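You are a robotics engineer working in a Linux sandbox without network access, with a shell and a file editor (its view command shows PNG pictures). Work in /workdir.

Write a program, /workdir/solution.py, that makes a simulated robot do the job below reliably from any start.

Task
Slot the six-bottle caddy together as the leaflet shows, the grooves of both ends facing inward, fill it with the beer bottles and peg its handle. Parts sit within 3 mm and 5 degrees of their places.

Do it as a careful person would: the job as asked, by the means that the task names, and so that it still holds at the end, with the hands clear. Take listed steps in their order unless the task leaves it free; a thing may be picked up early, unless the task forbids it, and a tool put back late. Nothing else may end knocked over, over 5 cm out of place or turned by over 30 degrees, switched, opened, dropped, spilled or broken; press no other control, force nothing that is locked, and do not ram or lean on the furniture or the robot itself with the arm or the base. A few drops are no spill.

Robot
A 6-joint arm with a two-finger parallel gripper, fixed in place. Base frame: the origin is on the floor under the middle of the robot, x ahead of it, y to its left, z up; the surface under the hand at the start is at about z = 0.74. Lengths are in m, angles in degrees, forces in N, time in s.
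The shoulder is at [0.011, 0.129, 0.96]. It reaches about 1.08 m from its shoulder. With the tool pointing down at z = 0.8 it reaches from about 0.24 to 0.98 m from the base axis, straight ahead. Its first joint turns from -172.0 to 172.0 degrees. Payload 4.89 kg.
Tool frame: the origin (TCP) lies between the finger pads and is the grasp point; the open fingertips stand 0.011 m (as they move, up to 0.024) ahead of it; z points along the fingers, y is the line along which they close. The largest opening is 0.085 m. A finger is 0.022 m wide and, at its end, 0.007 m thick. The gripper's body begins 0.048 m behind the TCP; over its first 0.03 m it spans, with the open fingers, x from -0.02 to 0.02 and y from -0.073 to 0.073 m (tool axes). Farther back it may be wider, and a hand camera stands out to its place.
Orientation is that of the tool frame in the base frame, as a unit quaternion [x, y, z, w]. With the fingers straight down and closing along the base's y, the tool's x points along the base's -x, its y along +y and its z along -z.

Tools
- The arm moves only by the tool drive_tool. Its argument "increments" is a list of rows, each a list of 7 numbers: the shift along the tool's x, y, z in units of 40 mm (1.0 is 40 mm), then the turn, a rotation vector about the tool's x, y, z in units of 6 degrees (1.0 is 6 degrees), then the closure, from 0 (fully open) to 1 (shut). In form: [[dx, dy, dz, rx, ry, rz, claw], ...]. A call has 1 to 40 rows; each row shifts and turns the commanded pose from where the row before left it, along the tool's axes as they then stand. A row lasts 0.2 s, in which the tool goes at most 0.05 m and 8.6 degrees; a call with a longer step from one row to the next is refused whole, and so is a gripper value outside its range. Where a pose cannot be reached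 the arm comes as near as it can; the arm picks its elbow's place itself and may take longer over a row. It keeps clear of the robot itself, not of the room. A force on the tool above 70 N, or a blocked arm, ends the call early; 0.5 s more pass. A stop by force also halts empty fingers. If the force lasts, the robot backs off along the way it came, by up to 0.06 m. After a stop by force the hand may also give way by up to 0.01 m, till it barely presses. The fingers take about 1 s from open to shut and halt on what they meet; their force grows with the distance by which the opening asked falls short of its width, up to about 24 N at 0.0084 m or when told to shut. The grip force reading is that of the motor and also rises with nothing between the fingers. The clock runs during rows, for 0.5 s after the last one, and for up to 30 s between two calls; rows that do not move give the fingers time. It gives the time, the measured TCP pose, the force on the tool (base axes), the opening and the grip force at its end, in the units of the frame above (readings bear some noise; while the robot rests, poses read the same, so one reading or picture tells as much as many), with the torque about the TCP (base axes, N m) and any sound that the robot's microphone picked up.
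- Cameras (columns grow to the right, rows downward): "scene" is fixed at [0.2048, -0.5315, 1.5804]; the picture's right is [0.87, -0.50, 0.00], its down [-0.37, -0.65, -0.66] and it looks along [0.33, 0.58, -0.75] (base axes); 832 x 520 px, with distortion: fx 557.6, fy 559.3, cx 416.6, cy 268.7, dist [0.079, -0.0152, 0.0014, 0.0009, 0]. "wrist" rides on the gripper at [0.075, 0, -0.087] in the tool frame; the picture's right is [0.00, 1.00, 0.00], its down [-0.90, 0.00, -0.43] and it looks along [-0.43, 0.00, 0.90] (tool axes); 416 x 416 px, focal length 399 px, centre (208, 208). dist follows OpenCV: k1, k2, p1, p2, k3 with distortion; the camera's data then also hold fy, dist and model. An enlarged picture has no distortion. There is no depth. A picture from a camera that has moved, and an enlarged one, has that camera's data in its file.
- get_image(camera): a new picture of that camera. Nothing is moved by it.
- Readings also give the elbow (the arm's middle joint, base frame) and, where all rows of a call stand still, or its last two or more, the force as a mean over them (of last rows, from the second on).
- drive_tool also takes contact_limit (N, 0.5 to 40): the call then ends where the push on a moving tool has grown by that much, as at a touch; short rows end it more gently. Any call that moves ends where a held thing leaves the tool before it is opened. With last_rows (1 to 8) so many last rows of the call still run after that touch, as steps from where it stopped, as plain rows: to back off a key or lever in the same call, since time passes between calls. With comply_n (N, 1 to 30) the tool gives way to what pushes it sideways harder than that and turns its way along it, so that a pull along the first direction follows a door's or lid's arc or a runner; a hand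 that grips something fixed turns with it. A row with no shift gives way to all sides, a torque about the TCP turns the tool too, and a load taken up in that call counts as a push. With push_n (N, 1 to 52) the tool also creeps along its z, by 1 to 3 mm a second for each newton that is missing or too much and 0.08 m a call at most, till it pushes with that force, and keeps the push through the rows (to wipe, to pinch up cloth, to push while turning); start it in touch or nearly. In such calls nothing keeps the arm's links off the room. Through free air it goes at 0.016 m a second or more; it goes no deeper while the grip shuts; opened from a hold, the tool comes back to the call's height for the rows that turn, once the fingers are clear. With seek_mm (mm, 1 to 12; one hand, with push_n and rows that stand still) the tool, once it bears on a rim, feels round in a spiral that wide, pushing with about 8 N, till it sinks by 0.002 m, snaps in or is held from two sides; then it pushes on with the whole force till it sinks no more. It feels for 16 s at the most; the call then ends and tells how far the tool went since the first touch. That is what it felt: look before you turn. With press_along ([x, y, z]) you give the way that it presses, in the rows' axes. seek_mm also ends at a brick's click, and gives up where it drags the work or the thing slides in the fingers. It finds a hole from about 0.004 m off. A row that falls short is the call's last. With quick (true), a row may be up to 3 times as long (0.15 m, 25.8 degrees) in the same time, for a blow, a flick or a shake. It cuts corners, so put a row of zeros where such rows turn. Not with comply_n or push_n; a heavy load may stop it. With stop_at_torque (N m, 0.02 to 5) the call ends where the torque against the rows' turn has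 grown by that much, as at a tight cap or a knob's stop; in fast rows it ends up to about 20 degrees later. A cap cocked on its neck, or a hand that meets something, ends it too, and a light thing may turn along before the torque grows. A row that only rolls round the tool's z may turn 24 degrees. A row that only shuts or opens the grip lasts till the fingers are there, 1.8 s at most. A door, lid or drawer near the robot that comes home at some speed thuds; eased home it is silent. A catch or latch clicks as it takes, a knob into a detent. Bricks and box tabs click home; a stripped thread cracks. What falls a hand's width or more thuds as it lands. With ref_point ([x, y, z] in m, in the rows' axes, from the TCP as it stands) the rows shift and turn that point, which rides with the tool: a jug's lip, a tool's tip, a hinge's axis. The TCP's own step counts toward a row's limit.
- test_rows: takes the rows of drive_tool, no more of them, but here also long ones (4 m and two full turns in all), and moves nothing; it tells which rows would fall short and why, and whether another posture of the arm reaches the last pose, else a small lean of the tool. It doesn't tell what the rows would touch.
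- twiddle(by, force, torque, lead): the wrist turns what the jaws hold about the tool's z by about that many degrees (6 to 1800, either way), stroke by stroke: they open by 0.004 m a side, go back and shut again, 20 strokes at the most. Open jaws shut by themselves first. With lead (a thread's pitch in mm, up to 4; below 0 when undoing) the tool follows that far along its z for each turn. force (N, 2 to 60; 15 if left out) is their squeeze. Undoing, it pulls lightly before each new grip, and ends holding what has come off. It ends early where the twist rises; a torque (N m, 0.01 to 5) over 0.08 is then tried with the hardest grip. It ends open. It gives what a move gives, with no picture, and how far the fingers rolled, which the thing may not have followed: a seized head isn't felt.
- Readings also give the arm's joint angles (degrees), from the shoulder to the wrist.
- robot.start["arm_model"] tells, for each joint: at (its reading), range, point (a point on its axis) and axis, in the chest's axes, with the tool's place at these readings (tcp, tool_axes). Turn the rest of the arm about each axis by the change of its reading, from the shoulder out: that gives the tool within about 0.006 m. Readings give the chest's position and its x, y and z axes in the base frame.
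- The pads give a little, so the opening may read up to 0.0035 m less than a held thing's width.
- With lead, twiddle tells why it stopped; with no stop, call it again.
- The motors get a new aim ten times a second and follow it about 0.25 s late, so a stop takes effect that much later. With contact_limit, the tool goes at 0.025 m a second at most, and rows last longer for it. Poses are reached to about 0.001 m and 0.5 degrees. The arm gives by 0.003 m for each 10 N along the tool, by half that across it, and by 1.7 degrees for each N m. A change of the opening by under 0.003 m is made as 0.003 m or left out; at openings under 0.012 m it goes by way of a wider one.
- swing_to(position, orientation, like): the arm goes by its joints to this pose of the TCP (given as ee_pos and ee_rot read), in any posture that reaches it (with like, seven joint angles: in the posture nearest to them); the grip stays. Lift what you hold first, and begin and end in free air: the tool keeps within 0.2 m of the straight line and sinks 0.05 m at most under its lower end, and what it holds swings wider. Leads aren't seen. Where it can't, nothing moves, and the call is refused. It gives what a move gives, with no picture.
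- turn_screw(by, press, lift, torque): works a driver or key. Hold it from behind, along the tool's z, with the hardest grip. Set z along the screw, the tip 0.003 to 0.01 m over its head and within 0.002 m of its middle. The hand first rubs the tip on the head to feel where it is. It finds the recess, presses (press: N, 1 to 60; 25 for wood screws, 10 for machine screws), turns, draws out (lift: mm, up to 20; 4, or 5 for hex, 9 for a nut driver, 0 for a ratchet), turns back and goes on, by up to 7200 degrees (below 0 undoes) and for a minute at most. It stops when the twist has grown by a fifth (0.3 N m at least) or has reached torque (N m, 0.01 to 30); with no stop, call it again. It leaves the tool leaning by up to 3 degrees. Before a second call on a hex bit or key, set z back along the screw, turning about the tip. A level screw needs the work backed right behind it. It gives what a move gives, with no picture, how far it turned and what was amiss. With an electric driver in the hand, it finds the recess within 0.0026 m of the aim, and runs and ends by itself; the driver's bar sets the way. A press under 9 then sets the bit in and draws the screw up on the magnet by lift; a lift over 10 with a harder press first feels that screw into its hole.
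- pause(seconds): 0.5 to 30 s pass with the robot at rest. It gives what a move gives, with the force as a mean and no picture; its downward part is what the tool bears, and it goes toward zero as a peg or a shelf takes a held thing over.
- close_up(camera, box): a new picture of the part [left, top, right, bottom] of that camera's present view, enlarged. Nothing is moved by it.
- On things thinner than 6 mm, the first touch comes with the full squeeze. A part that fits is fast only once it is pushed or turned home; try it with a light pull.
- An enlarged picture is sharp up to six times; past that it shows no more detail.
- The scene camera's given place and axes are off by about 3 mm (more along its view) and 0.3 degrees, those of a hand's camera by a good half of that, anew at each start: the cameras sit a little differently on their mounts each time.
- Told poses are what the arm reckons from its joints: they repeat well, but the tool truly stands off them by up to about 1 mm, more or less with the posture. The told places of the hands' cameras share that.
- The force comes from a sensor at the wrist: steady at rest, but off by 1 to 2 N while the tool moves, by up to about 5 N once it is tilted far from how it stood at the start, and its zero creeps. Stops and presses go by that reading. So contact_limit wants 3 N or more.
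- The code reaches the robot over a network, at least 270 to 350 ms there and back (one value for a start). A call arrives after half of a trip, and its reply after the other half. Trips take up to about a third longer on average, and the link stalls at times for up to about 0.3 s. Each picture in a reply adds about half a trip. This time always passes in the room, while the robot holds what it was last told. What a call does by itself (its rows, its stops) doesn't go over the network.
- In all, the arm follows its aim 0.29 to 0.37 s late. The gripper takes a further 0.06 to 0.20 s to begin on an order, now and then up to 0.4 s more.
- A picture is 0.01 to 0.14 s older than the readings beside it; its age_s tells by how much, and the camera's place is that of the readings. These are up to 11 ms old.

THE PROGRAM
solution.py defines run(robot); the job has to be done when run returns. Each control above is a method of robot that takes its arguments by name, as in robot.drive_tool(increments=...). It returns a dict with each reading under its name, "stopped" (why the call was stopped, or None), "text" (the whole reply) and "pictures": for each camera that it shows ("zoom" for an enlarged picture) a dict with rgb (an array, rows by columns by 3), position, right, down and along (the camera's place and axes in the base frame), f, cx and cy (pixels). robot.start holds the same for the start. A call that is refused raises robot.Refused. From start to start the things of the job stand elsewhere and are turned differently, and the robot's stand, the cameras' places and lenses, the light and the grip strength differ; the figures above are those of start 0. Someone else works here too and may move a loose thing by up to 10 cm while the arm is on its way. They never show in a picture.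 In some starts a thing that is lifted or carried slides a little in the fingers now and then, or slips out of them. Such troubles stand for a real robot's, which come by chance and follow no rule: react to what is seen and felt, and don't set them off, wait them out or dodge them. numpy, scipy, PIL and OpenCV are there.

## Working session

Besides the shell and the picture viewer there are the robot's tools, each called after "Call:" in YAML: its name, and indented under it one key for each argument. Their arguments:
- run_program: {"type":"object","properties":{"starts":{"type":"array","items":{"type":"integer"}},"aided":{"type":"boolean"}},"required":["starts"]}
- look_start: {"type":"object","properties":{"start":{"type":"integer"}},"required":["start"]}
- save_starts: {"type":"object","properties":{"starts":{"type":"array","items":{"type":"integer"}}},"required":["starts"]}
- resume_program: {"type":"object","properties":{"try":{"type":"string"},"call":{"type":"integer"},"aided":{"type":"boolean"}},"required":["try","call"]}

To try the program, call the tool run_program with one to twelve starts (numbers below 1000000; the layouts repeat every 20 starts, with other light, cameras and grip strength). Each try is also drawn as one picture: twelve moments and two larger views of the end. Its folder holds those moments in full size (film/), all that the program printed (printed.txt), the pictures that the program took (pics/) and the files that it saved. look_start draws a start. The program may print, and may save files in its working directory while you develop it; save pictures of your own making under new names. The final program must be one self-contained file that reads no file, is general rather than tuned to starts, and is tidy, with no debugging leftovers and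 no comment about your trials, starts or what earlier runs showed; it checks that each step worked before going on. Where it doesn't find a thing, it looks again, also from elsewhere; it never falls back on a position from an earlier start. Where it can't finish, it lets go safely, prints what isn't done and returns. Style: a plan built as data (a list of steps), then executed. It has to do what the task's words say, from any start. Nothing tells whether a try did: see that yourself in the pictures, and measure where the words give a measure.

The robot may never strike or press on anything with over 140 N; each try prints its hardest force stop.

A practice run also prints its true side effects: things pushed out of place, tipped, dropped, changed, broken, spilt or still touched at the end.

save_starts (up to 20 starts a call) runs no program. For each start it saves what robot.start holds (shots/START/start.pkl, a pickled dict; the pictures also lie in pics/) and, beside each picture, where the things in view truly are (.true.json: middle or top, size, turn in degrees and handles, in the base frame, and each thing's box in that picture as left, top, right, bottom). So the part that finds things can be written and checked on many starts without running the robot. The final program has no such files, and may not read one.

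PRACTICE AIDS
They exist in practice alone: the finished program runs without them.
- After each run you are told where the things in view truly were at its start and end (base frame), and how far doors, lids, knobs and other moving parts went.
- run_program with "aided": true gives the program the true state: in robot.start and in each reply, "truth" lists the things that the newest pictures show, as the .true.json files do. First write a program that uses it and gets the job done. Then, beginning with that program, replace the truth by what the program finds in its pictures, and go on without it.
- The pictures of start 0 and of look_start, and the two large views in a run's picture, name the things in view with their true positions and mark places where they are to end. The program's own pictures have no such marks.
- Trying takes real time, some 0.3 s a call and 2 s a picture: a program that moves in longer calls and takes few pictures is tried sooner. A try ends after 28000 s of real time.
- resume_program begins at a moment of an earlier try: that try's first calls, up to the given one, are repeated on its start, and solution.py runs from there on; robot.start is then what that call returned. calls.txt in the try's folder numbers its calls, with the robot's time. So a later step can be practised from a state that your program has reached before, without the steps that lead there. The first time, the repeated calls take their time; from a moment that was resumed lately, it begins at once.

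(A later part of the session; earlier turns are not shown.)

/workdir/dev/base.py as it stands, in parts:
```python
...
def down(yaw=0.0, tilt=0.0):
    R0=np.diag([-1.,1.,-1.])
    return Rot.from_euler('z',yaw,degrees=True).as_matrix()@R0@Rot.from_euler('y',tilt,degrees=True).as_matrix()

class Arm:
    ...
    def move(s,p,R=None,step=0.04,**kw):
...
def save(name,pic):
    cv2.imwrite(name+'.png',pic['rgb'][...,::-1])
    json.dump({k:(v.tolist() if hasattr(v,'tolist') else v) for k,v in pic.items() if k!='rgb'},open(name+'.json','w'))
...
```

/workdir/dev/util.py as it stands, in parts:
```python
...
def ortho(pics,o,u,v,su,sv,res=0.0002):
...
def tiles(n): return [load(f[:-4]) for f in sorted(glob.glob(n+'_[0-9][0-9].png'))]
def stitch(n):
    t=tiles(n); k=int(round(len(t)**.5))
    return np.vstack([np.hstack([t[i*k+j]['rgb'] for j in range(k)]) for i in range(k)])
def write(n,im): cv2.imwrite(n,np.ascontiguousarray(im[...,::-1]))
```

View /workdir/view/endfront.png

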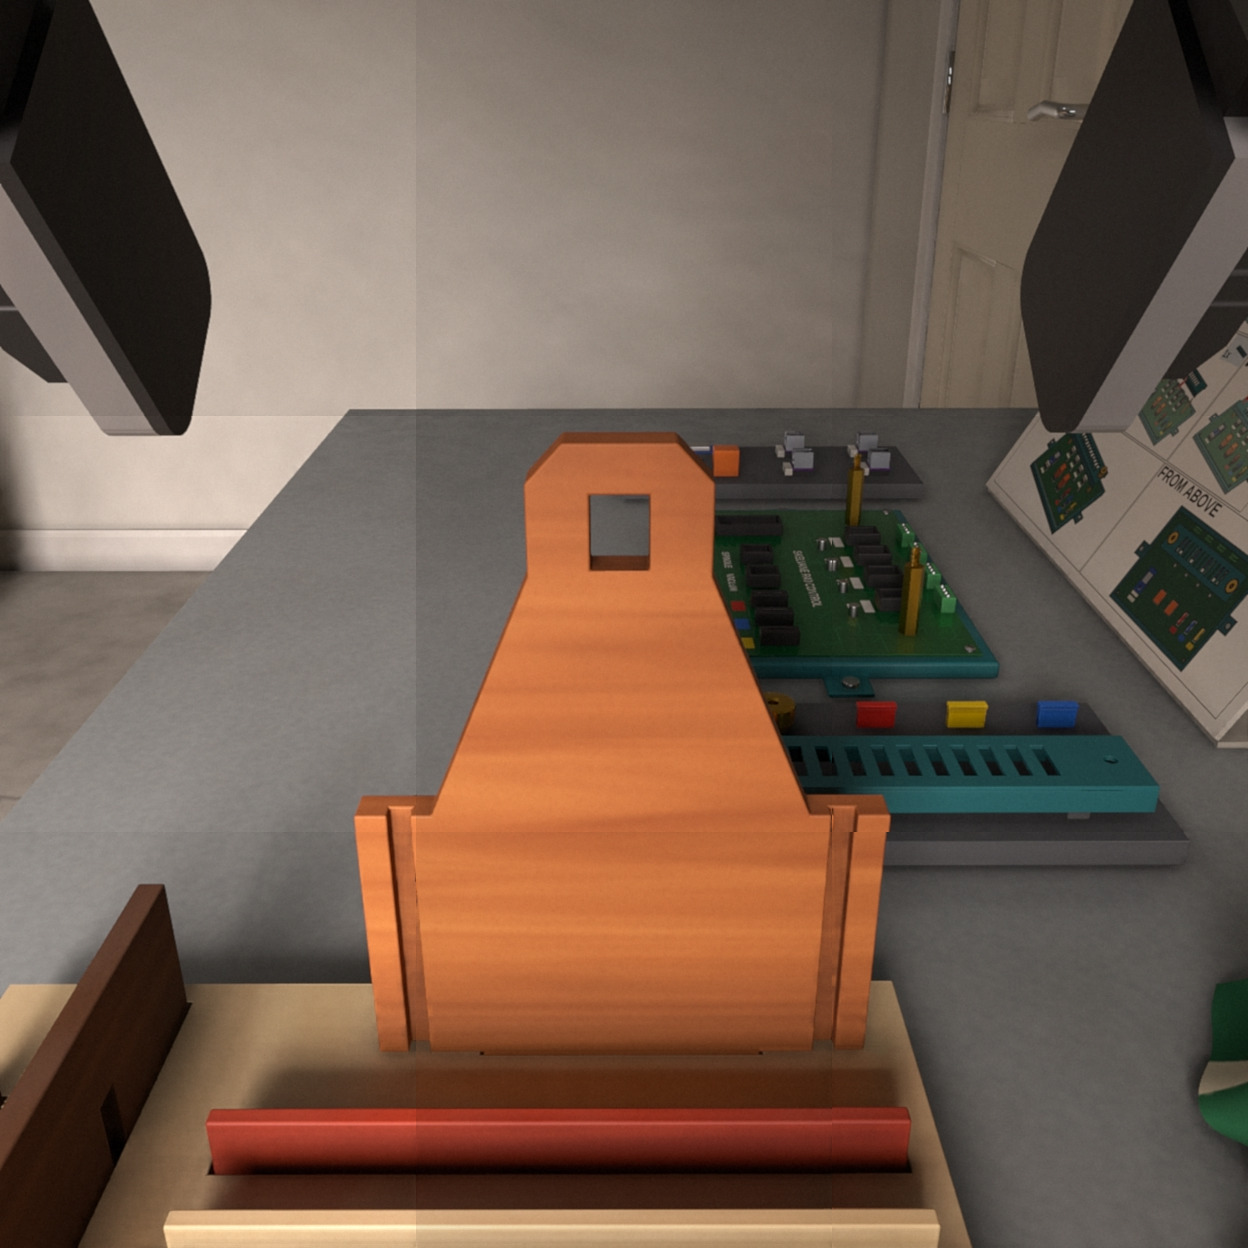

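View /workdir/view/handle.png

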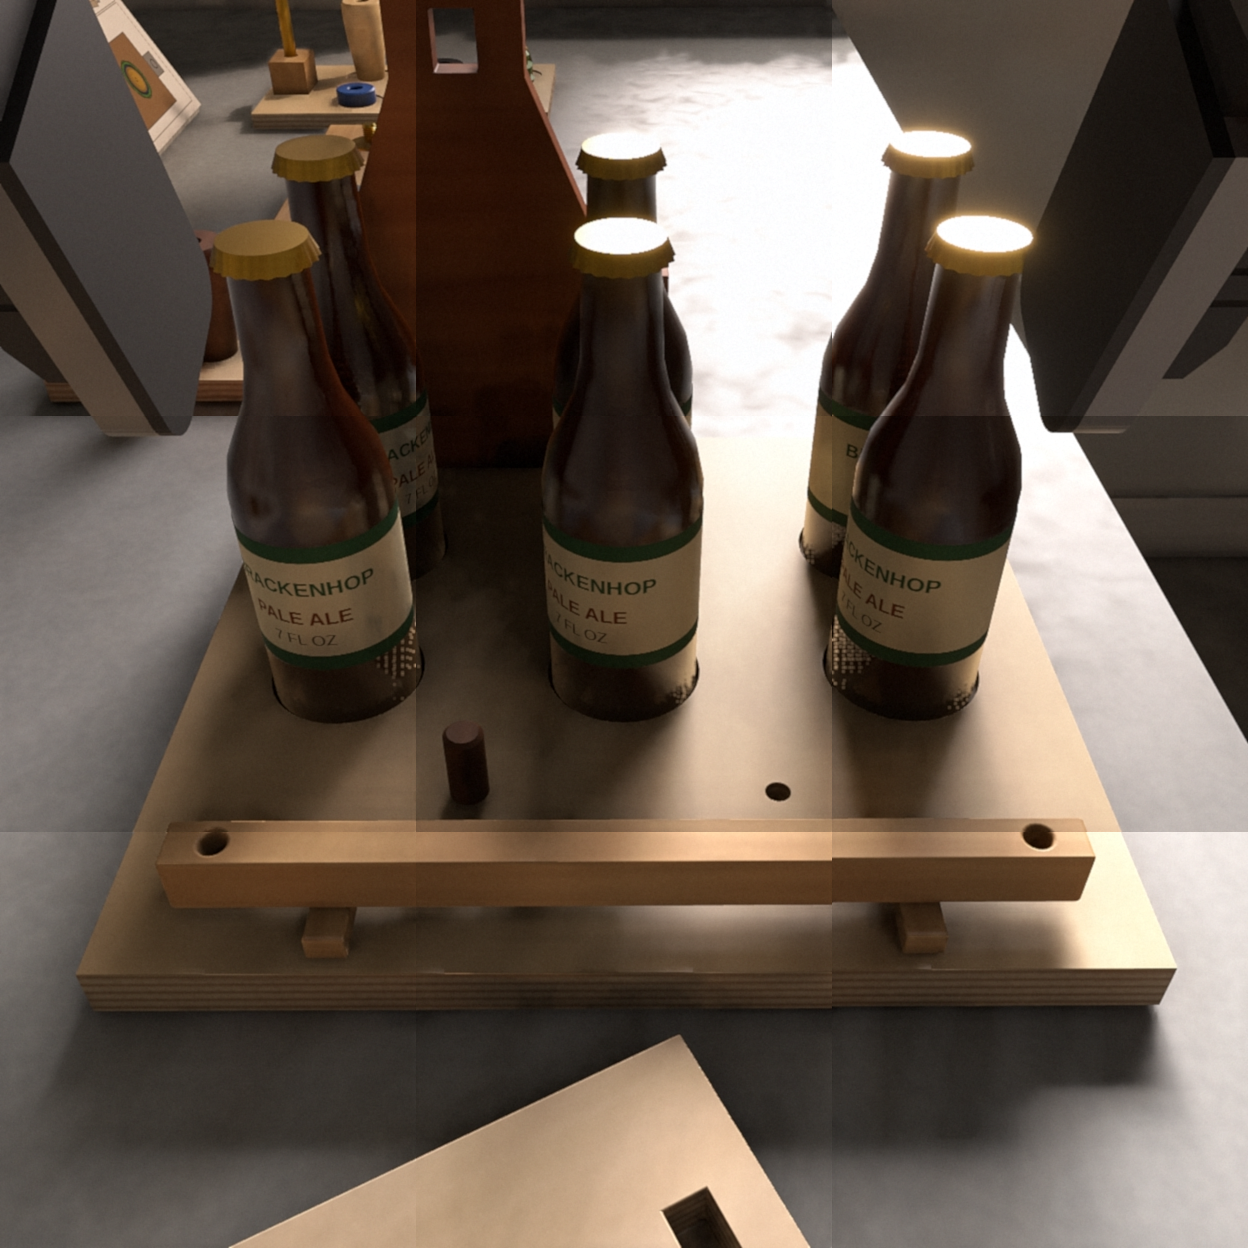

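```bash
cd /workdir; python3 -c "
import sys; sys.path.insert(0,'dev')
from util import *
d='runs/005_start0/'
a=np.radians(-153+180)
write('view/o_floor.png',ortho(tiles(d+'floor'),[0.628,0.085,0.758],[np.cos(a),np.sin(a),0],[-np.sin(a),np.cos(a),0],(-0.135,0.135),(-0.1,0.1)))
write('view/o_end.png',ortho(tiles(d+'endfront'),[0.632,0.502,0.745],[1,0,0],[0,0,1],(-0.1,0.1),(-0.01,0.23)))
write('view/o_div.png',ortho(tiles(d+'div'),[0.4305,0.39,0.751],[0,-1,0],[0,0,1],(-0.15,0.15),(-0.01,0.12)))
"
```

```text
(no output)
```

View /workdir/view/o_floor.png

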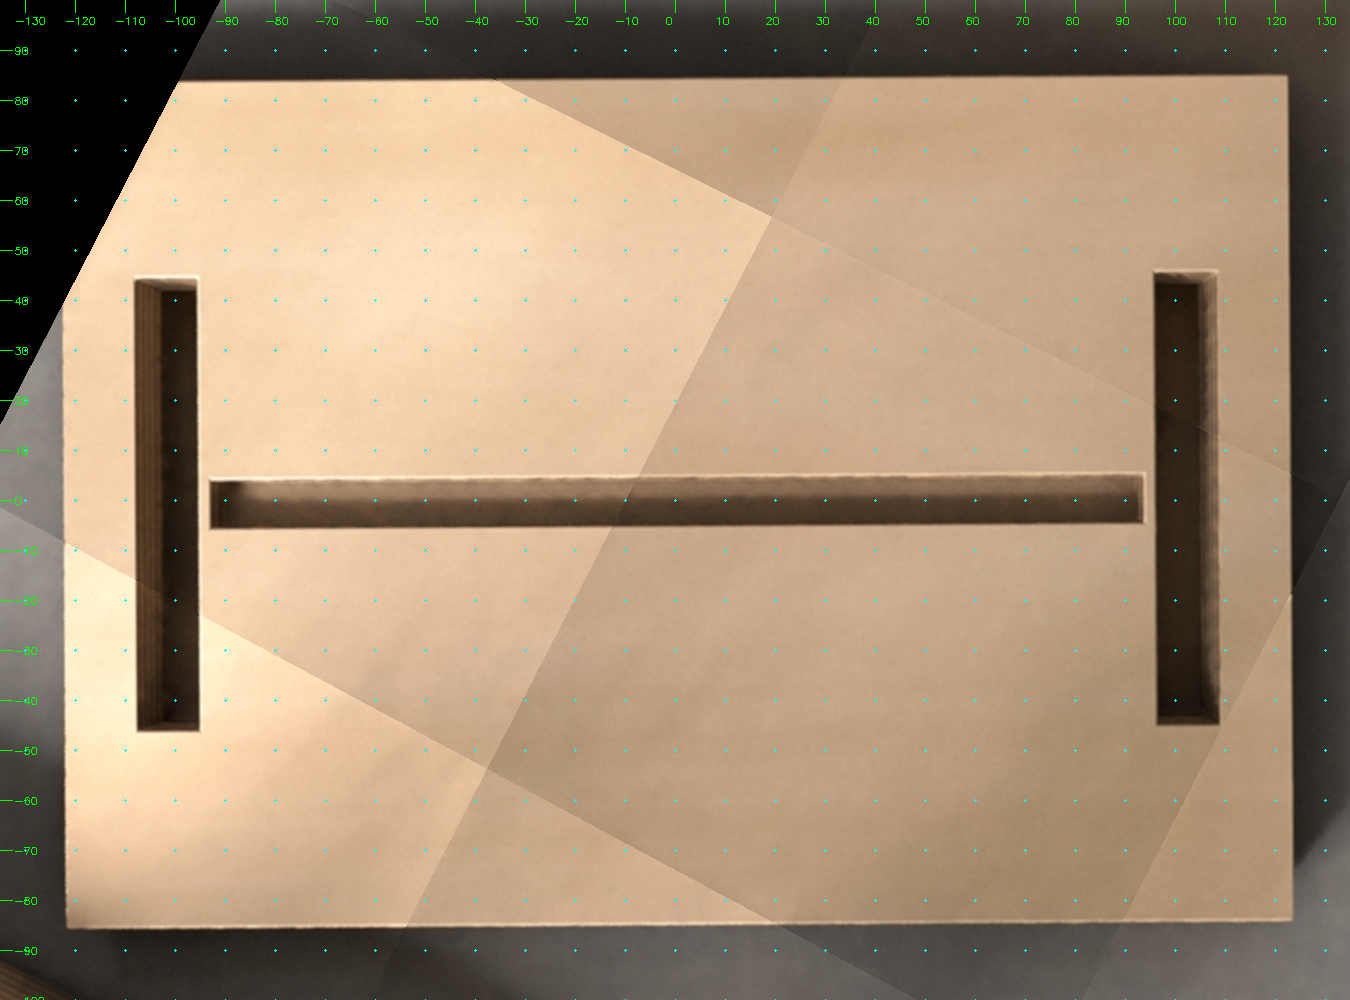

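View /workdir/view/o_end.png

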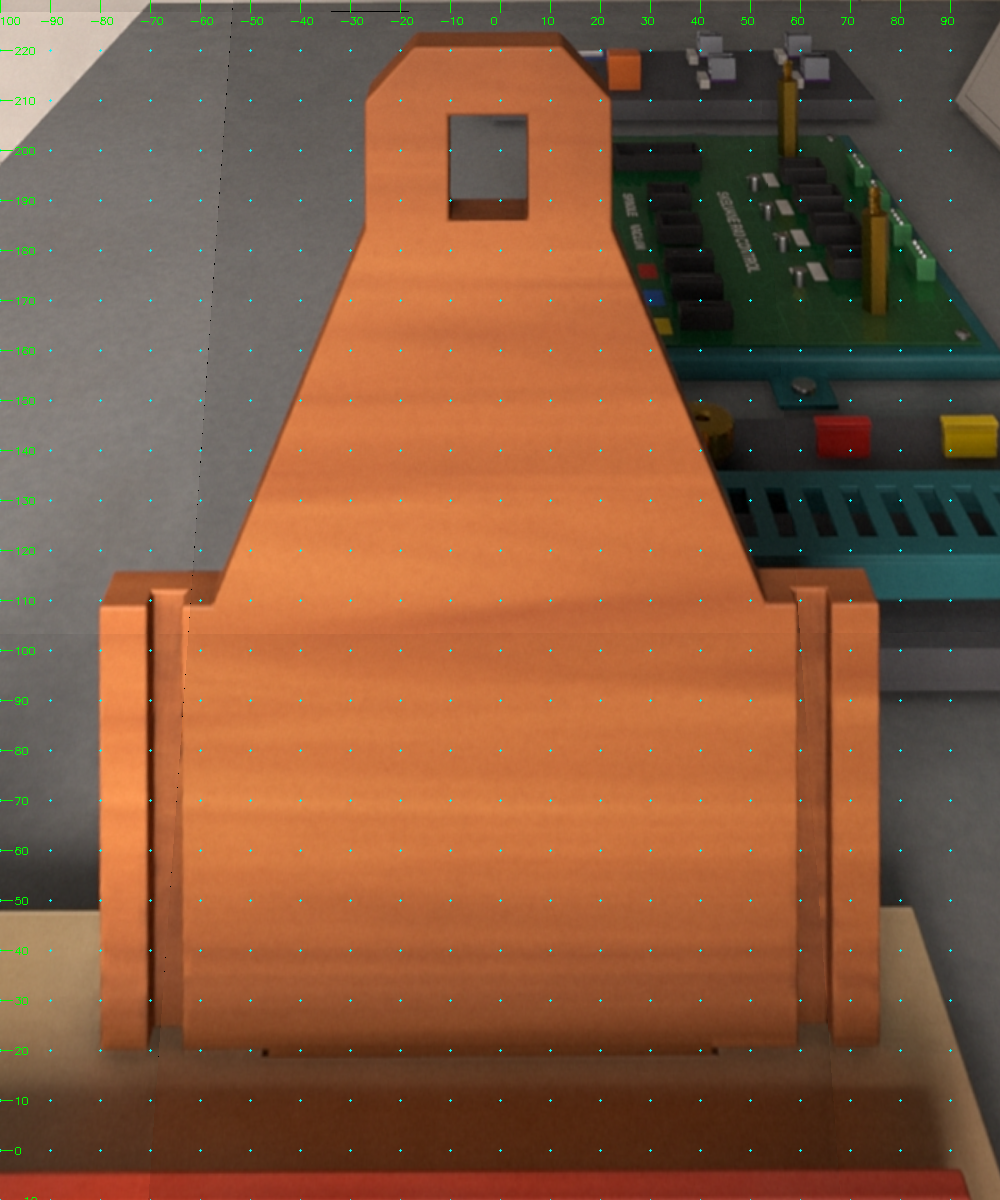

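View /workdir/view/o_div.png

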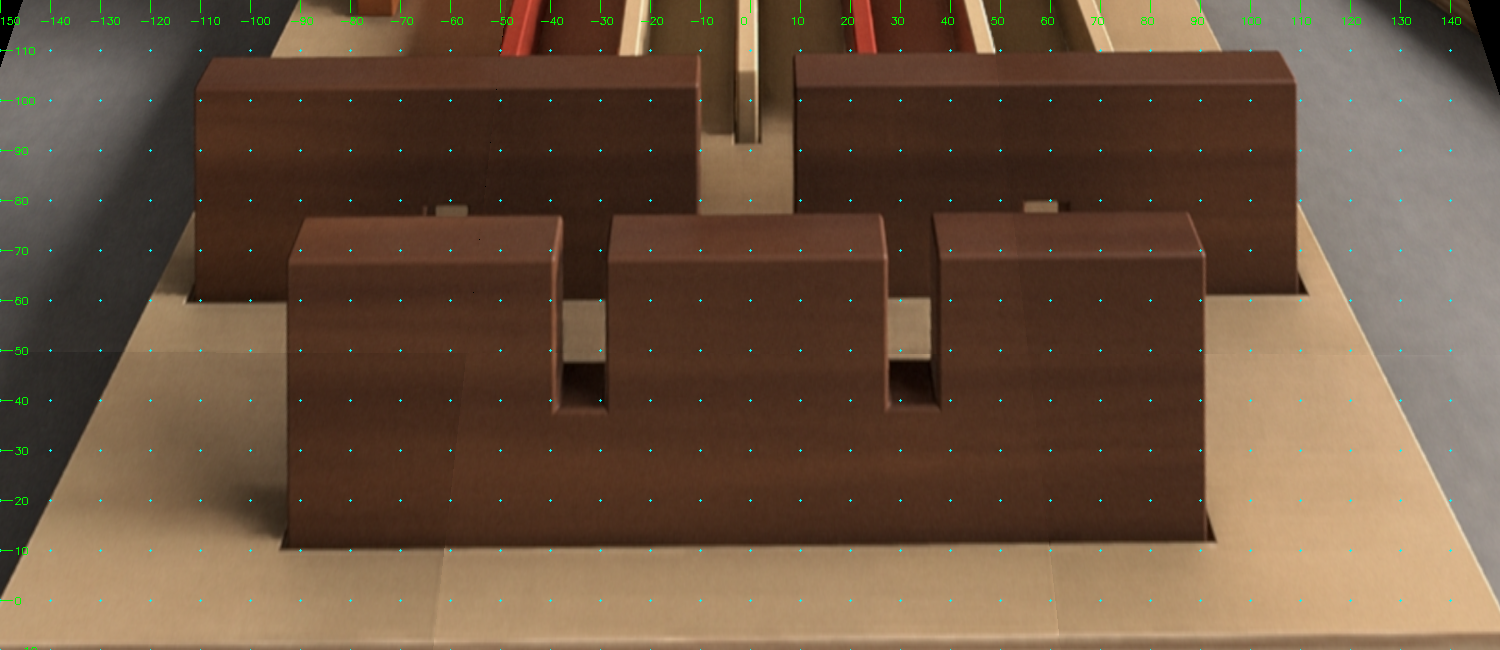

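```bash
cd /workdir; python3 -c "
import sys; sys.path.insert(0,'dev')
from util import *
d='runs/005_start0/'
write('view/o_trayA.png',ortho(tiles(d+'trayA'),[0.57,0.39,0.762],[1,0,0],[0,1,0],(-0.19,0.19),(-0.18,0.18),0.0004))
write('view/o_trayB.png',ortho(tiles(d+'trayB'),[0.572,-0.22,0.762],[1,0,0],[0,1,0],(-0.19,0.19),(-0.18,0.18),0.0004))
write('view/peg_s.png',cv2.resize(stitch(d+'peg')[::-1,::-1],None,fx=0.7,fy=0.7,interpolation=cv2.INTER_AREA))
"; ls -l --time-style=full-iso runs/005_start0/ | head -12;  ls -l --time-style=full-iso runs/005_start0/pics | sed -n '2p;$p'
```

```text
total 18268
-rw-r--r-- 1 agent agent    2211 1970-01-01 00:00:00.000000000 +0000 calls.txt
-rw-r--r-- 1 agent agent     196 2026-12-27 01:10:25.749889085 +0000 div.json
-rw-r--r-- 1 agent agent  238540 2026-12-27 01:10:25.744982159 +0000 div.png
-rw-r--r-- 1 agent agent     197 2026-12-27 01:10:26.213536986 +0000 div_00.json
-rw-r--r-- 1 agent agent  181145 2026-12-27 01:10:26.212982181 +0000 div_00.png
-rw-r--r-- 1 agent agent     197 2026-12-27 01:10:26.659376620 +0000 div_01.json
-rw-r--r-- 1 agent agent  178704 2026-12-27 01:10:26.656982202 +0000 div_01.png
-rw-r--r-- 1 agent agent     198 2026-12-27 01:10:27.162731861 +0000 div_02.json
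-rw-r--r-- 1 agent agent  180607 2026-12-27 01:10:27.160982226 +0000 div_02.png
-rw-r--r-- 1 agent agent     197 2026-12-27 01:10:27.918653907 +0000 div_10.json
-rw-r--r-- 1 agent agent  213433 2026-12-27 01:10:27.916982263 +0000 div_10.png
-rw-r--r-- 1 agent agent    275 1970-01-01 00:00:00.000000000 +0000 000_scene.json
-rw-r--r-- 1 agent agent 218931 1970-01-01 00:00:00.000000000 +0000 130_zoom.png
```

View /workdir/view/o_trayA.png

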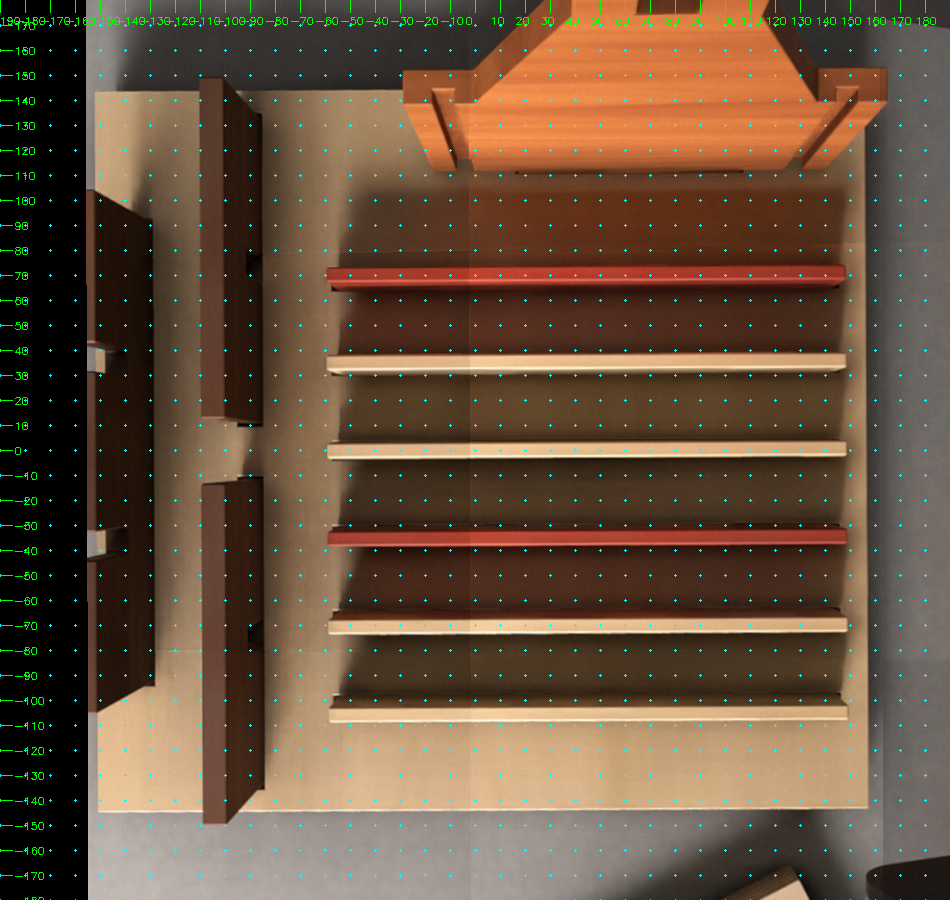

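View /workdir/view/o_trayB.png

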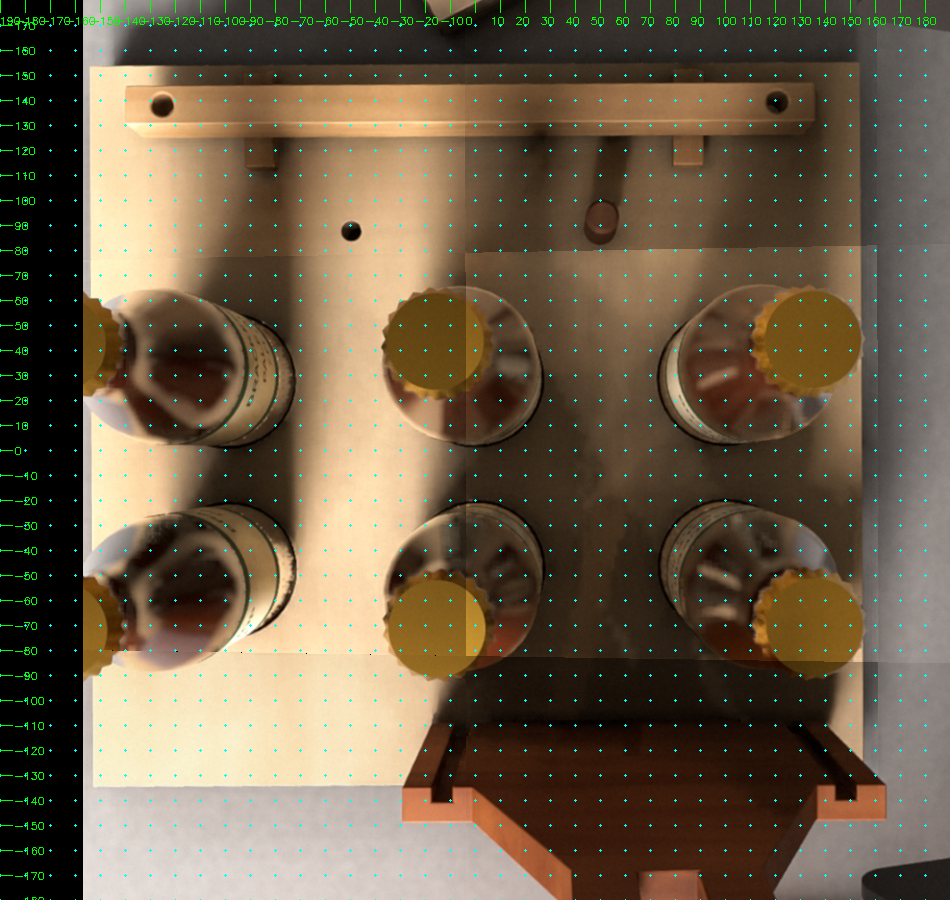

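View /workdir/view/peg_s.png

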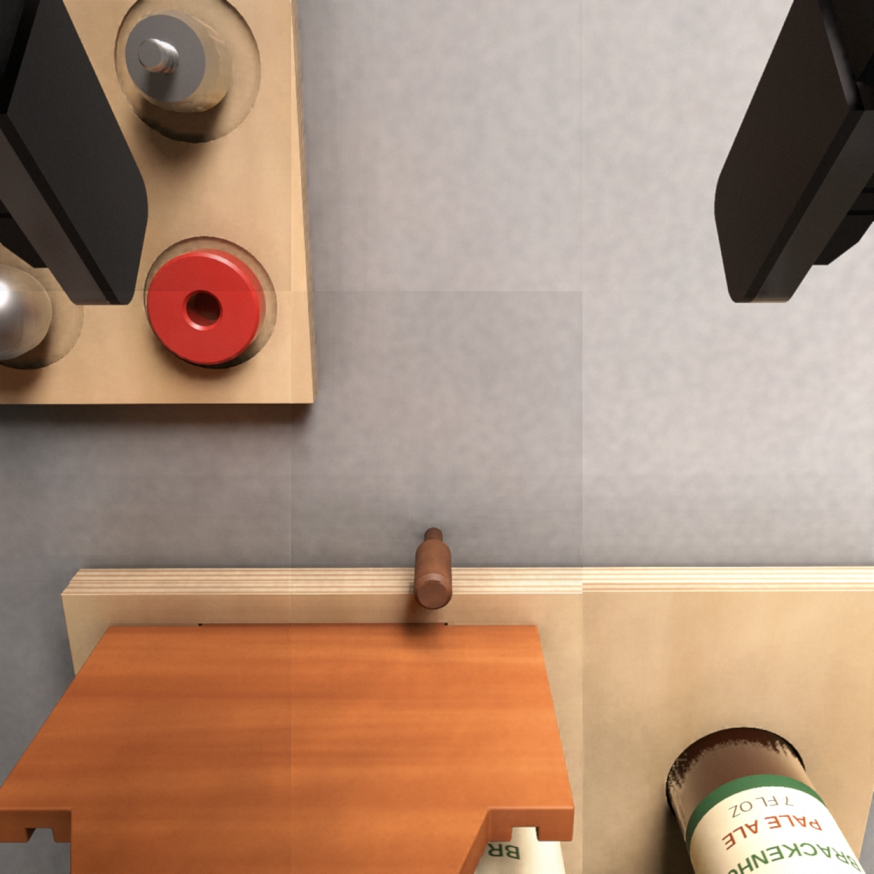

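```bash
cd /workdir; cat dev/base.py > solution.py; cat >> solution.py <<'E'
def run(robot):
    a=Arm(robot)
    a.move([0.43,0.28,1.05],down(0))
    a.move([0.63,0.085,1.0],down(0))
    def rd(tag,r):
        R=Rot.from_quat(r['ee_rot']).as_matrix()
        w=r.get('pictures',{})
        print(tag,r['time'],np.round((np.array(r['ee_pos'])-[0.63,0.085,1.0])*1000,1),np.round(Rot.from_matrix(R@down(0).T).as_rotvec(degrees=True),2),r['contact_force'],r['wrist_torque'],r['width'],r['grip_force'],r['joint angles'])
    rd('a',a.last)
    for i in range(2): rd('still',robot.drive_tool(increments=[[0]*7]*2))
    rd('pause',robot.pause(seconds=2))
    for ax in range(3):
        for s in (0.3,0.3,0.3,0.3,-0.3,-0.3,-0.3,-0.3,3,-3):
            row=[0]*7; row[ax]=s/40
            rd(f'ax{ax} {s}',robot.drive_tool(increments=[row]))
    for ax in (3,4,5):
        for s in (0.2,0.2,0.2,-0.2,-0.2,-0.2,2,-2):
            row=[0]*7; row[ax]=s/6
            rd(f'ax{ax} {s}',robot.drive_tool(increments=[row]))
    for c in (0.25,0.5,0.6,0.7,0.8,0.9,1.0,0.8,0.7,0.5):
        rd(f'claw {c}',robot.drive_tool(increments=[[0]*6+[c]]))
    rd('big',robot.drive_tool(increments=[[1,0,0,0,0,0,0.5]]*3))
    rd('pause',robot.pause(seconds=0.5))
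    rd('big',robot.drive_tool(increments=[[-1,0,0,0,0,0,0.5]]*3))
    rd('pause',robot.pause(seconds=0.5))
    rd('pause',robot.pause(seconds=1))
    print(robot.test_rows(increments=[[-10,0,0,0,0,0,0]])['text'])
    print(robot.test_rows(increments=[[-1,0,0,0,0,0,0]]))
    robot.drive_tool(increments=[[0]*6+[0.85]])
    for b in ([0,0,832,520],):
        save('scene',robot.get_image(camera='scene')['pictures']['scene'])
    save('w',robot.get_image(camera='wrist')['pictures']['wrist'])
E
```

```text
(no output)
```

Call:
run_program:
  starts: [0]

```text
start 0: the program ran to its end; ended at 98 s after 79 calls; force stops 0; side effects: none; picture: runs/006_start0/film.png
truly, at the start (base frame, m): caddy floor middle [0.628, 0.085, 0.749], turned -153.0 degrees; caddy end middle [0.632, 0.508, 0.854], turned -90.0 degrees; handle peg middle [0.591, -0.368, 0.762], turned 30.0 degrees; caddy end middle [0.632, -0.336, 0.854], turned 90.0 degrees; maple slat middle [0.614, 0.424, 0.765], turned 0.0 degrees; maple slat middle [0.614, 0.322, 0.765], turned 0.0 degrees; red slat middle [0.614, 0.458, 0.765], turned 0.0 degrees; red slat middle [0.614, 0.356, 0.765], turned 0.0 degrees; maple slat middle [0.614, 0.288, 0.765], turned 0.0 degrees; maple slat middle [0.614, 0.39, 0.765], turned 0.0 degrees; long divider middle [0.435, 0.39, 0.784], turned -90.0 degrees; short divider middle [0.479, 0.463, 0.781], turned -90.0 degrees; short divider middle [0.479, 0.317, 0.781], turned -90.0 degrees; small beer bottle middle [0.472, -0.192, 0.837], turned -150.0 degrees; small beer bottle middle [0.572, -0.192, 0.837], turned -125.0 degrees; small beer bottle middle [0.672, -0.192, 0.837], turned -100.0 degrees
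truly, at the end (base frame, m): caddy floor middle [0.628, 0.085, 0.749], turned -153.0 degrees; caddy end middle [0.632, 0.508, 0.854], turned -90.0 degrees; handle peg middle [0.591, -0.368, 0.762], turned 30.0 degrees; caddy end middle [0.632, -0.336, 0.854], turned 90.0 degrees; maple slat middle [0.614, 0.424, 0.765], turned 0.0 degrees; maple slat middle [0.614, 0.322, 0.765], turned 0.0 degrees; red slat middle [0.614, 0.458, 0.765], turned 0.0 degrees; red slat middle [0.614, 0.356, 0.765], turned 0.0 degrees; maple slat middle [0.614, 0.288, 0.765], turned 0.0 degrees; maple slat middle [0.614, 0.39, 0.765], turned 0.0 degrees; long divider middle [0.435, 0.39, 0.784], turned -90.0 degrees; short divider middle [0.479, 0.463, 0.781], turned -90.0 degrees; short divider middle [0.479, 0.317, 0.781], turned -90.0 degrees; small beer bottle middle [0.472, -0.192, 0.837], turned -150.0 degrees; small beer bottle middle [0.572, -0.192, 0.837], turned -125.0 degrees; small beer bottle middle [0.672, -0.192, 0.837], turned -100.0 degrees
 1. ] [ 0.    0.11 -0.11] [0.4, -0.8, -0.2] [0.11, 0.06, 0.0] 0.0853 0.1 [-5.1, 12.3, 0.0, 97.4, 109.6, 90.0, -5.0]
claw 0.25 73.3 [-1.1 -1.2  1. ] [ 0.    0.11 -0.11] [0.2, -0.5, -0.4] [0.05, 0.03, 0.0] 0.0645 0.0 [-5.1, 12.3, 0.0, 97.4, 109.6, 90.0, -5.0]
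claw 0.5 74.9 [-1.1 -1.2  1. ] [ 0.    0.11 -0.11] [0.4, -0.5, -0.5] [0.06, 0.06, -0.01] 0.0424 0.1 [-5.1, 12.3, 0.0, 97.4, 109.6, 90.0, -5.0]
claw 0.6 76.3 [-1.1 -1.2  1. ] [ 0.    0.11 -0.11] [0.4, -0.7, -0.5] [0.09, 0.05, -0.01] 0.034 0.0 [-5.1, 12.3, 0.0, 97.4, 109.6, 90.0, -5.0]
claw 0.7 77.6 [-1.1 -1.2  1. ] [ 0.    0.11 -0.11] [0.7, -0.8, -0.5] [0.11, 0.09, -0.01] 0.0252 0.1 [-5.1, 12.3, 0.0, 97.4, 109.6, 90.0, -5.0]
claw 0.8 79.0 [-1.1 -1.2  1. ] [ 0.    0.11 -0.11] [0.6, -0.6, -0.6] [0.08, 0.08, -0.01] 0.0172 0.0 [-5.1, 12.3, 0.0, 97.4, 109.6, 90.0, -5.0]
claw 0.9 80.3 [-1.1 -1.2  1. ] [ 0.    0.11 -0.11] [0.2, -0.4, -0.8] [0.05, 0.02, -0.01] 0.0084 0.0 [-5.1, 12.3, 0.0, 97.4, 109.6, 90.0, -5.0]
claw 1.0 81.8 [-1.1 -1.2  1. ] [ 0.    0.11 -0.11] [0.5, -0.6, -0.3] [0.07, 0.06, 0.01] 0.0 17.4 [-5.1, 12.3, 0.0, 97.4, 109.6, 90.0, -5.0]
claw 0.8 83.4 [-1.1 -1.2  1. ] [ 0.    0.11 -0.11] [0.8, -1.0, -0.7] [0.13, 0.11, 0.0] 0.0168 0.0 [-5.1, 12.3, 0.0, 97.4, 109.6, 90.0, -5.0]
claw 0.7 84.7 [-1.1 -1.2  1. ] [ 0.    0.11 -0.11] [0.5, -0.5, -0.4] [0.07, 0.06, 0.0] 0.026 0.0 [-5.1, 12.3, 0.0, 97.4, 109.6, 90.0, -5.0]
claw 0.5 86.3 [-1.1 -1.2  1. ] [ 0.    0.11 -0.11] [0.4, -0.9, -0.5] [0.12, 0.05, -0.01] 0.0428 0.1 [-5.1, 12.3, 0.0, 97.4, 109.6, 90.0, -5.0]
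big 87.8 [-120.7   -1.1    0. ] [ 0.11 -0.11 -0.11] [0.9, 0.5, 0.3] [-0.07, 0.13, -0.02] 0.0428 0.0 [-6.5, -3.9, 0.0, 115.2, 111.4, 89.9, -6.4]
pause 89.2 [-120.6   -1.1    0. ] [ 0.    0.11 -0.11] [1.1, -0.4, 0.0] [0.07, 0.15, -0.01] 0.0428 0.0 [-6.4, -3.8, 0.0, 115.0, 111.1, 90.0, -6.3]
big 90.8 [-0.7 -0.2  0.6] [ 0.    0.34 -0.11] [-0.5, 0.0, 0.6] [-0.01, -0.1, -0.01] 0.0428 0.1 [-5.0, 12.5, 0.0, 97.1, 109.3, 90.1, -4.9]
pause 92.2 [-0.3 -1.   0.8] [ 0.    0.11 -0.11] [0.1, -0.7, 0.3] [0.08, -0.01, -0.01] 0.0428 0.0 [-5.1, 12.4, 0.0, 97.3, 109.6, 90.0, -5.0]
pause 94.0 [-0.3 -1.   0.8] [ 0.    0.11 -0.11] [-0.1, -0.6, 0.0] [0.08, -0.03, -0.01] 0.0428 0.1 [-5.1, 12.4, 0.0, 97.3, 109.6, 90.0, -5.0]
would fall short: row 1 (row 1: joint 3 at its end (1 is at the shoulder); short by 0.095 m and 0.0 degrees; no clear posture reaches the last pose from here)
{'stopped': None, 'text': 'every row is in reach', 'every row is in reach': '', 'pictures': {}}
```

```bash
cd /workdir; head -66 runs/006_start0/printed.txt | cut -c1-100
```

```text
move [0.43 0.28 1.05] -> [0.4304 0.28   1.0499] None [-0.2, -0.6, -0.4] [] 1.2
move [0.63  0.085 1.   ] -> [0.629  0.0841 1.0007] None [-0.1, -0.1, 0.2] [] 3.7
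a 3.7 [-1.  -0.9  0.7] [0.11 0.23 0.11] [-0.1, -0.1, 0.2] [0.0, -0.01, 0.0] 0.0853 0.0 [-5.1, 12.4, 
still 5.1 [-1.  -0.7  0.5] [0.   0.11 0.11] [0.4, 0.2, 0.0] [-0.03, 0.06, 0.0] 0.0853 0.1 [-5.1, 12.
still 6.4 [-1.  -0.7  0.5] [0.   0.11 0.11] [0.7, 0.0, 0.1] [-0.01, 0.1, 0.0] 0.0853 0.1 [-5.1, 12.3
pause 9.3 [-1.  -0.7  0.5] [0.   0.11 0.11] [0.7, 0.2, 0.3] [-0.04, 0.11, 0.0] 0.0853 0.0 [-5.1, 12.
ax0 0.3 10.4 [-1.  -0.8  0.5] [0.   0.11 0.11] [0.5, 0.0, 0.3] [-0.02, 0.06, 0.0] 0.0853 0.0 [-5.1, 
ax0 0.3 11.6 [-1.  -0.7  0.5] [0.   0.11 0.11] [0.6, -0.1, 0.5] [0.0, 0.09, 0.0] 0.0853 0.0 [-5.1, 1
ax0 0.3 12.7 [-1.  -0.7  0.5] [0.   0.11 0.11] [0.6, 0.1, 0.3] [-0.02, 0.08, 0.0] 0.0853 0.0 [-5.1, 
ax0 0.3 13.9 [-2.6 -1.1  0.7] [0.   0.11 0.11] [1.1, -0.2, -0.2] [0.03, 0.15, 0.0] 0.0853 0.0 [-5.1,
ax0 -0.3 15.1 [-2.6 -1.1  0.6] [0.   0.11 0.11] [1.1, -0.5, -0.3] [0.07, 0.16, -0.01] 0.0853 0.0 [-5
ax0 -0.3 16.2 [-1.2 -0.8  0.5] [0.   0.11 0.11] [1.0, 0.0, 0.3] [0.0, 0.14, 0.0] 0.0853 0.0 [-5.1, 1
ax0 -0.3 17.4 [-1.2 -0.8  0.6] [0.   0.11 0.11] [1.1, -0.5, -0.1] [0.06, 0.14, 0.0] 0.0853 0.1 [-5.1
ax0 -0.3 18.6 [-1.2 -0.8  0.5] [0.   0.11 0.11] [1.0, -0.2, 0.1] [0.03, 0.13, 0.0] 0.0853 0.0 [-5.1,
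ax0 3 19.7 [-3.4 -0.8  0.8] [0.   0.11 0.11] [0.4, -0.1, 0.2] [0.02, 0.05, -0.01] 0.0853 0.2 [-5.1, 
ax0 -3 20.8 [-1.3 -0.8  0.4] [0.   0.23 0.11] [-0.3, -0.9, -0.2] [0.13, -0.05, 0.0] 0.0853 0.0 [-5.1
ax1 0.3 21.9 [-1.3 -0.8  0.6] [0.   0.11 0.11] [0.0, -1.1, -0.3] [0.15, -0.01, 0.01] 0.0853 0.0 [-5.
ax1 0.3 23.1 [-1.3 -0.8  0.6] [0.   0.11 0.11] [-0.5, -0.7, 0.1] [0.1, -0.07, 0.01] 0.0853 0.0 [-5.1
ax1 0.3 24.3 [-0.4  0.1  0.4] [0.   0.11 0.11] [-0.1, -1.1, -0.5] [0.14, -0.02, 0.01] 0.0853 0.1 [-5
ax1 0.3 25.5 [-0.4  0.1  0.5] [0.   0.11 0.11] [-0.4, -1.1, -0.4] [0.15, -0.06, 0.01] 0.0853 0.1 [-5
ax1 -0.3 26.6 [-0.4  0.1  0.5] [0.   0.11 0.11] [0.1, -1.0, -0.5] [0.13, 0.0, 0.01] 0.0853 0.0 [-5.0
ax1 -0.3 27.8 [-0.4  0.1  0.5] [0.   0.11 0.11] [-0.1, -1.2, -0.5] [0.16, -0.02, 0.01] 0.0853 0.1 [-
ax1 -0.3 28.9 [-1.  -1.   0.6] [0.   0.11 0.11] [0.1, -0.5, -0.4] [0.07, 0.02, 0.01] 0.0853 0.0 [-5.
ax1 -0.3 30.0 [-1.  -0.9  0.5] [0.   0.11 0.11] [0.1, -0.4, -0.8] [0.06, 0.02, 0.0] 0.0853 0.1 [-5.1
ax1 3 31.2 [-1.1  2.   0.4] [0.   0.11 0.11] [0.5, -1.6, -0.4] [0.22, 0.06, 0.0] 0.0853 0.1 [-4.8, 1
ax1 -3 32.3 [-1.2 -0.7  0.7] [0.   0.11 0.11] [0.9, 0.6, -0.1] [-0.08, 0.11, -0.01] 0.0853 0.0 [-5.1
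ax2 0.3 33.5 [-1.2 -0.8  0.7] [0.   0.11 0.11] [0.8, 0.4, 0.1] [-0.06, 0.11, -0.01] 0.0853 0.0 [-5.0
ax2 0.3 34.7 [-1.2 -0.8  0.7] [0.   0.11 0.11] [0.9, 0.2, 0.5] [-0.04, 0.12, -0.01] 0.0853 0.1 [-5.0
ax2 0.3 35.8 [-1.2 -0.6 -0.5] [0.   0.11 0.11] [0.6, 0.2, 1.1] [-0.02, 0.09, 0.0] 0.0853 0.1 [-5.0, 
ax2 0.3 37.0 [-1.2 -0.6 -0.4] [0.   0.11 0.11] [0.8, 0.1, 1.1] [-0.01, 0.12, -0.01] 0.0853 0.1 [-5.0
ax2 -0.3 38.1 [-1.2 -0.6 -0.4] [0.   0.11 0.11] [1.0, 0.2, 1.2] [-0.04, 0.14, 0.0] 0.0853 0.0 [-5.0,
ax2 -0.3 39.3 [-1.2 -0.6 -0.4] [0.   0.11 0.11] [0.6, -0.2, 1.2] [0.04, 0.08, -0.01] 0.0853 0.0 [-5.
ax2 -0.3 40.4 [-1.2 -0.7  0.8] [0.   0.11 0.11] [0.6, 0.6, 0.3] [-0.07, 0.08, -0.01] 0.0853 0.1 [-5.
ax2 -0.3 41.6 [-1.2 -0.7  0.7] [0.   0.11 0.11] [1.0, 0.2, 0.5] [-0.03, 0.13, -0.01] 0.0853 0.1 [-5.
ax2 3 42.8 [-1.2 -0.5 -2.6] [0.   0.11 0.11] [0.2, -0.3, 0.2] [0.05, 0.02, 0.01] 0.0853 0.1 [-5.0, 1
ax2 -3 43.9 [-1.1 -0.5  0.9] [0.   0.11 0.11] [0.3, -0.7, -0.2] [0.09, 0.04, -0.01] 0.0853 0.0 [-5.0
ax3 0.2 45.1 [-1.1 -0.5  0.7] [0.   0.11 0.11] [0.3, -0.3, 0.1] [0.04, 0.03, -0.01] 0.0853 0.1 [-5.0
ax3 0.2 46.2 [-1.1 -0.7  0.8] [-0.69 -0.11  0.11] [0.6, 0.7, 0.0] [-0.1, 0.09, 0.0] 0.0853 0.1 [-4.8
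ax3 0.2 47.4 [-1.  -0.7  0.7] [-0.69 -0.11  0.11] [0.6, 0.3, 0.1] [-0.06, 0.08, 0.0] 0.0853 0.0 [-4.
ax3 -0.2 48.5 [-1.  -0.7  0.7] [-0.69 -0.11  0.11] [0.4, 0.4, -0.2] [-0.06, 0.05, 0.0] 0.0853 0.1 [-
ax3 -0.2 49.6 [-1.  -0.7  0.7] [-0.69 -0.11  0.11] [0.7, 0.3, 0.0] [-0.05, 0.1, -0.01] 0.0853 0.1 [-
ax3 -0.2 50.8 [-1.  -0.6  0.7] [0.   0.11 0.11] [0.2, -0.1, -0.9] [0.0, 0.03, -0.01] 0.0853 0.0 [-5.
ax3 2 51.9 [-1.  -1.   0.7] [-1.83  0.    0.11] [-0.3, 0.0, 0.3] [-0.01, -0.06, 0.0] 0.0853 0.0 [-4.
ax3 -2 53.2 [-1.2 -1.2  1. ] [-0.23 -0.34  0.11] [0.6, 0.0, -0.5] [-0.01, 0.07, -0.01] 0.0853 0.0 [-
ax4 0.2 54.4 [-1.1 -1.3  0.8] [0.   0.11 0.  ] [0.3, -1.0, 0.0] [0.14, 0.04, -0.01] 0.0853 0.0 [-5.1
ax4 0.2 55.5 [-1.1 -1.3  0.9] [0.   0.11 0.  ] [0.4, -1.1, -0.1] [0.16, 0.05, 0.0] 0.0853 0.1 [-5.1,
ax4 0.2 56.8 [-1.  -1.3  0.7] [-0.23  0.8   0.  ] [0.3, -1.0, -0.6] [0.15, 0.03, 0.01] 0.0853 0.0 [-
ax4 -0.2 58.1 [-1.  -1.3  0.9] [-0.23  0.8   0.  ] [0.8, -1.0, -0.3] [0.15, 0.1, 0.01] 0.0853 0.1 [-
ax4 -0.2 59.2 [-1.1 -1.3  1. ] [0.   0.11 0.  ] [0.1, -0.4, 0.1] [0.05, 0.01, 0.0] 0.0853 0.0 [-5.1,
ax4 -0.2 60.4 [-1.1 -1.3  0.9] [0.   0.11 0.11] [-0.1, -0.5, 0.4] [0.06, -0.02, -0.01] 0.0853 0.0 [-
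ax4 2 61.5 [-0.5 -1.2  1.2] [-0.11  1.83  0.  ] [-0.2, -0.5, -0.5] [0.07, -0.03, 0.0] 0.0853 0.1 [-5
ax4 -2 62.6 [-1.2 -1.2  0.9] [0.   0.11 0.11] [0.9, -0.5, -0.5] [0.07, 0.12, 0.0] 0.0853 0.1 [-5.1, 
ax5 0.2 63.8 [-1.1 -1.2  1. ] [ 0.    0.11 -0.34] [0.6, -0.7, -0.8] [0.08, 0.09, -0.01] 0.0853 0.0 [
ax5 0.2 65.0 [-1.1 -1.2  1. ] [ 0.    0.11 -0.34] [0.5, -0.4, -0.1] [0.04, 0.07, -0.02] 0.0853 0.0 [
ax5 0.2 66.1 [-1.1 -1.2  1. ] [ 0.    0.11 -0.34] [0.6, -0.8, -0.3] [0.09, 0.09, -0.01] 0.0853 0.0 [
ax5 -0.2 67.3 [-1.1 -1.2  1. ] [ 0.    0.11 -0.34] [0.5, -0.3, -0.3] [0.03, 0.08, -0.02] 0.0853 0.0 
ax5 -0.2 68.4 [-1.1 -1.3  1. ] [ 0.    0.11 -0.34] [0.7, -0.6, -0.7] [0.07, 0.11, -0.01] 0.0853 0.0 
ax5 -0.2 69.5 [-1.1 -1.3  1. ] [ 0.    0.11 -0.34] [0.2, -0.5, -0.8] [0.06, 0.03, -0.02] 0.0853 0.0 
ax5 2 70.7 [-1.1 -1.2  1. ] [ 0.    0.11 -2.06] [0.3, 0.0, -0.6] [-0.02, 0.04, -0.01] 0.0853 0.1 [-5
ax5 -2 71.8 [-1.1 -1.2  1. ] [ 0.    0.11 -0.11] [0.4, -0.8, -0.2] [0.11, 0.06, 0.0] 0.0853 0.1 [-5.
claw 0.25 73.3 [-1.1 -1.2  1. ] [ 0.    0.11 -0.11] [0.2, -0.5, -0.4] [0.05, 0.03, 0.0] 0.0645 0.0 [
claw 0.5 74.9 [-1.1 -1.2  1. ] [ 0.    0.11 -0.11] [0.4, -0.5, -0.5] [0.06, 0.06, -0.01] 0.0424 0.1 
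claw 0.6 76.3 [-1.1 -1.2  1. ] [ 0.    0.11 -0.11] [0.4, -0.7, -0.5] [0.09, 0.05, -0.01] 0.034 0.0 [
claw 0.7 77.6 [-1.1 -1.2  1. ] [ 0.    0.11 -0.11] [0.7, -0.8, -0.5] [0.11, 0.09, -0.01] 0.0252 0.1 
claw 0.8 79.0 [-1.1 -1.2  1. ] [ 0.    0.11 -0.11] [0.6, -0.6, -0.6] [0.08, 0.08, -0.01] 0.0172 0.0 
claw 0.9 80.3 [-1.1 -1.2  1. ] [ 0.    0.11 -0.11] [0.2, -0.4, -0.8] [0.05, 0.02, -0.01] 0.0084 0.0 
```

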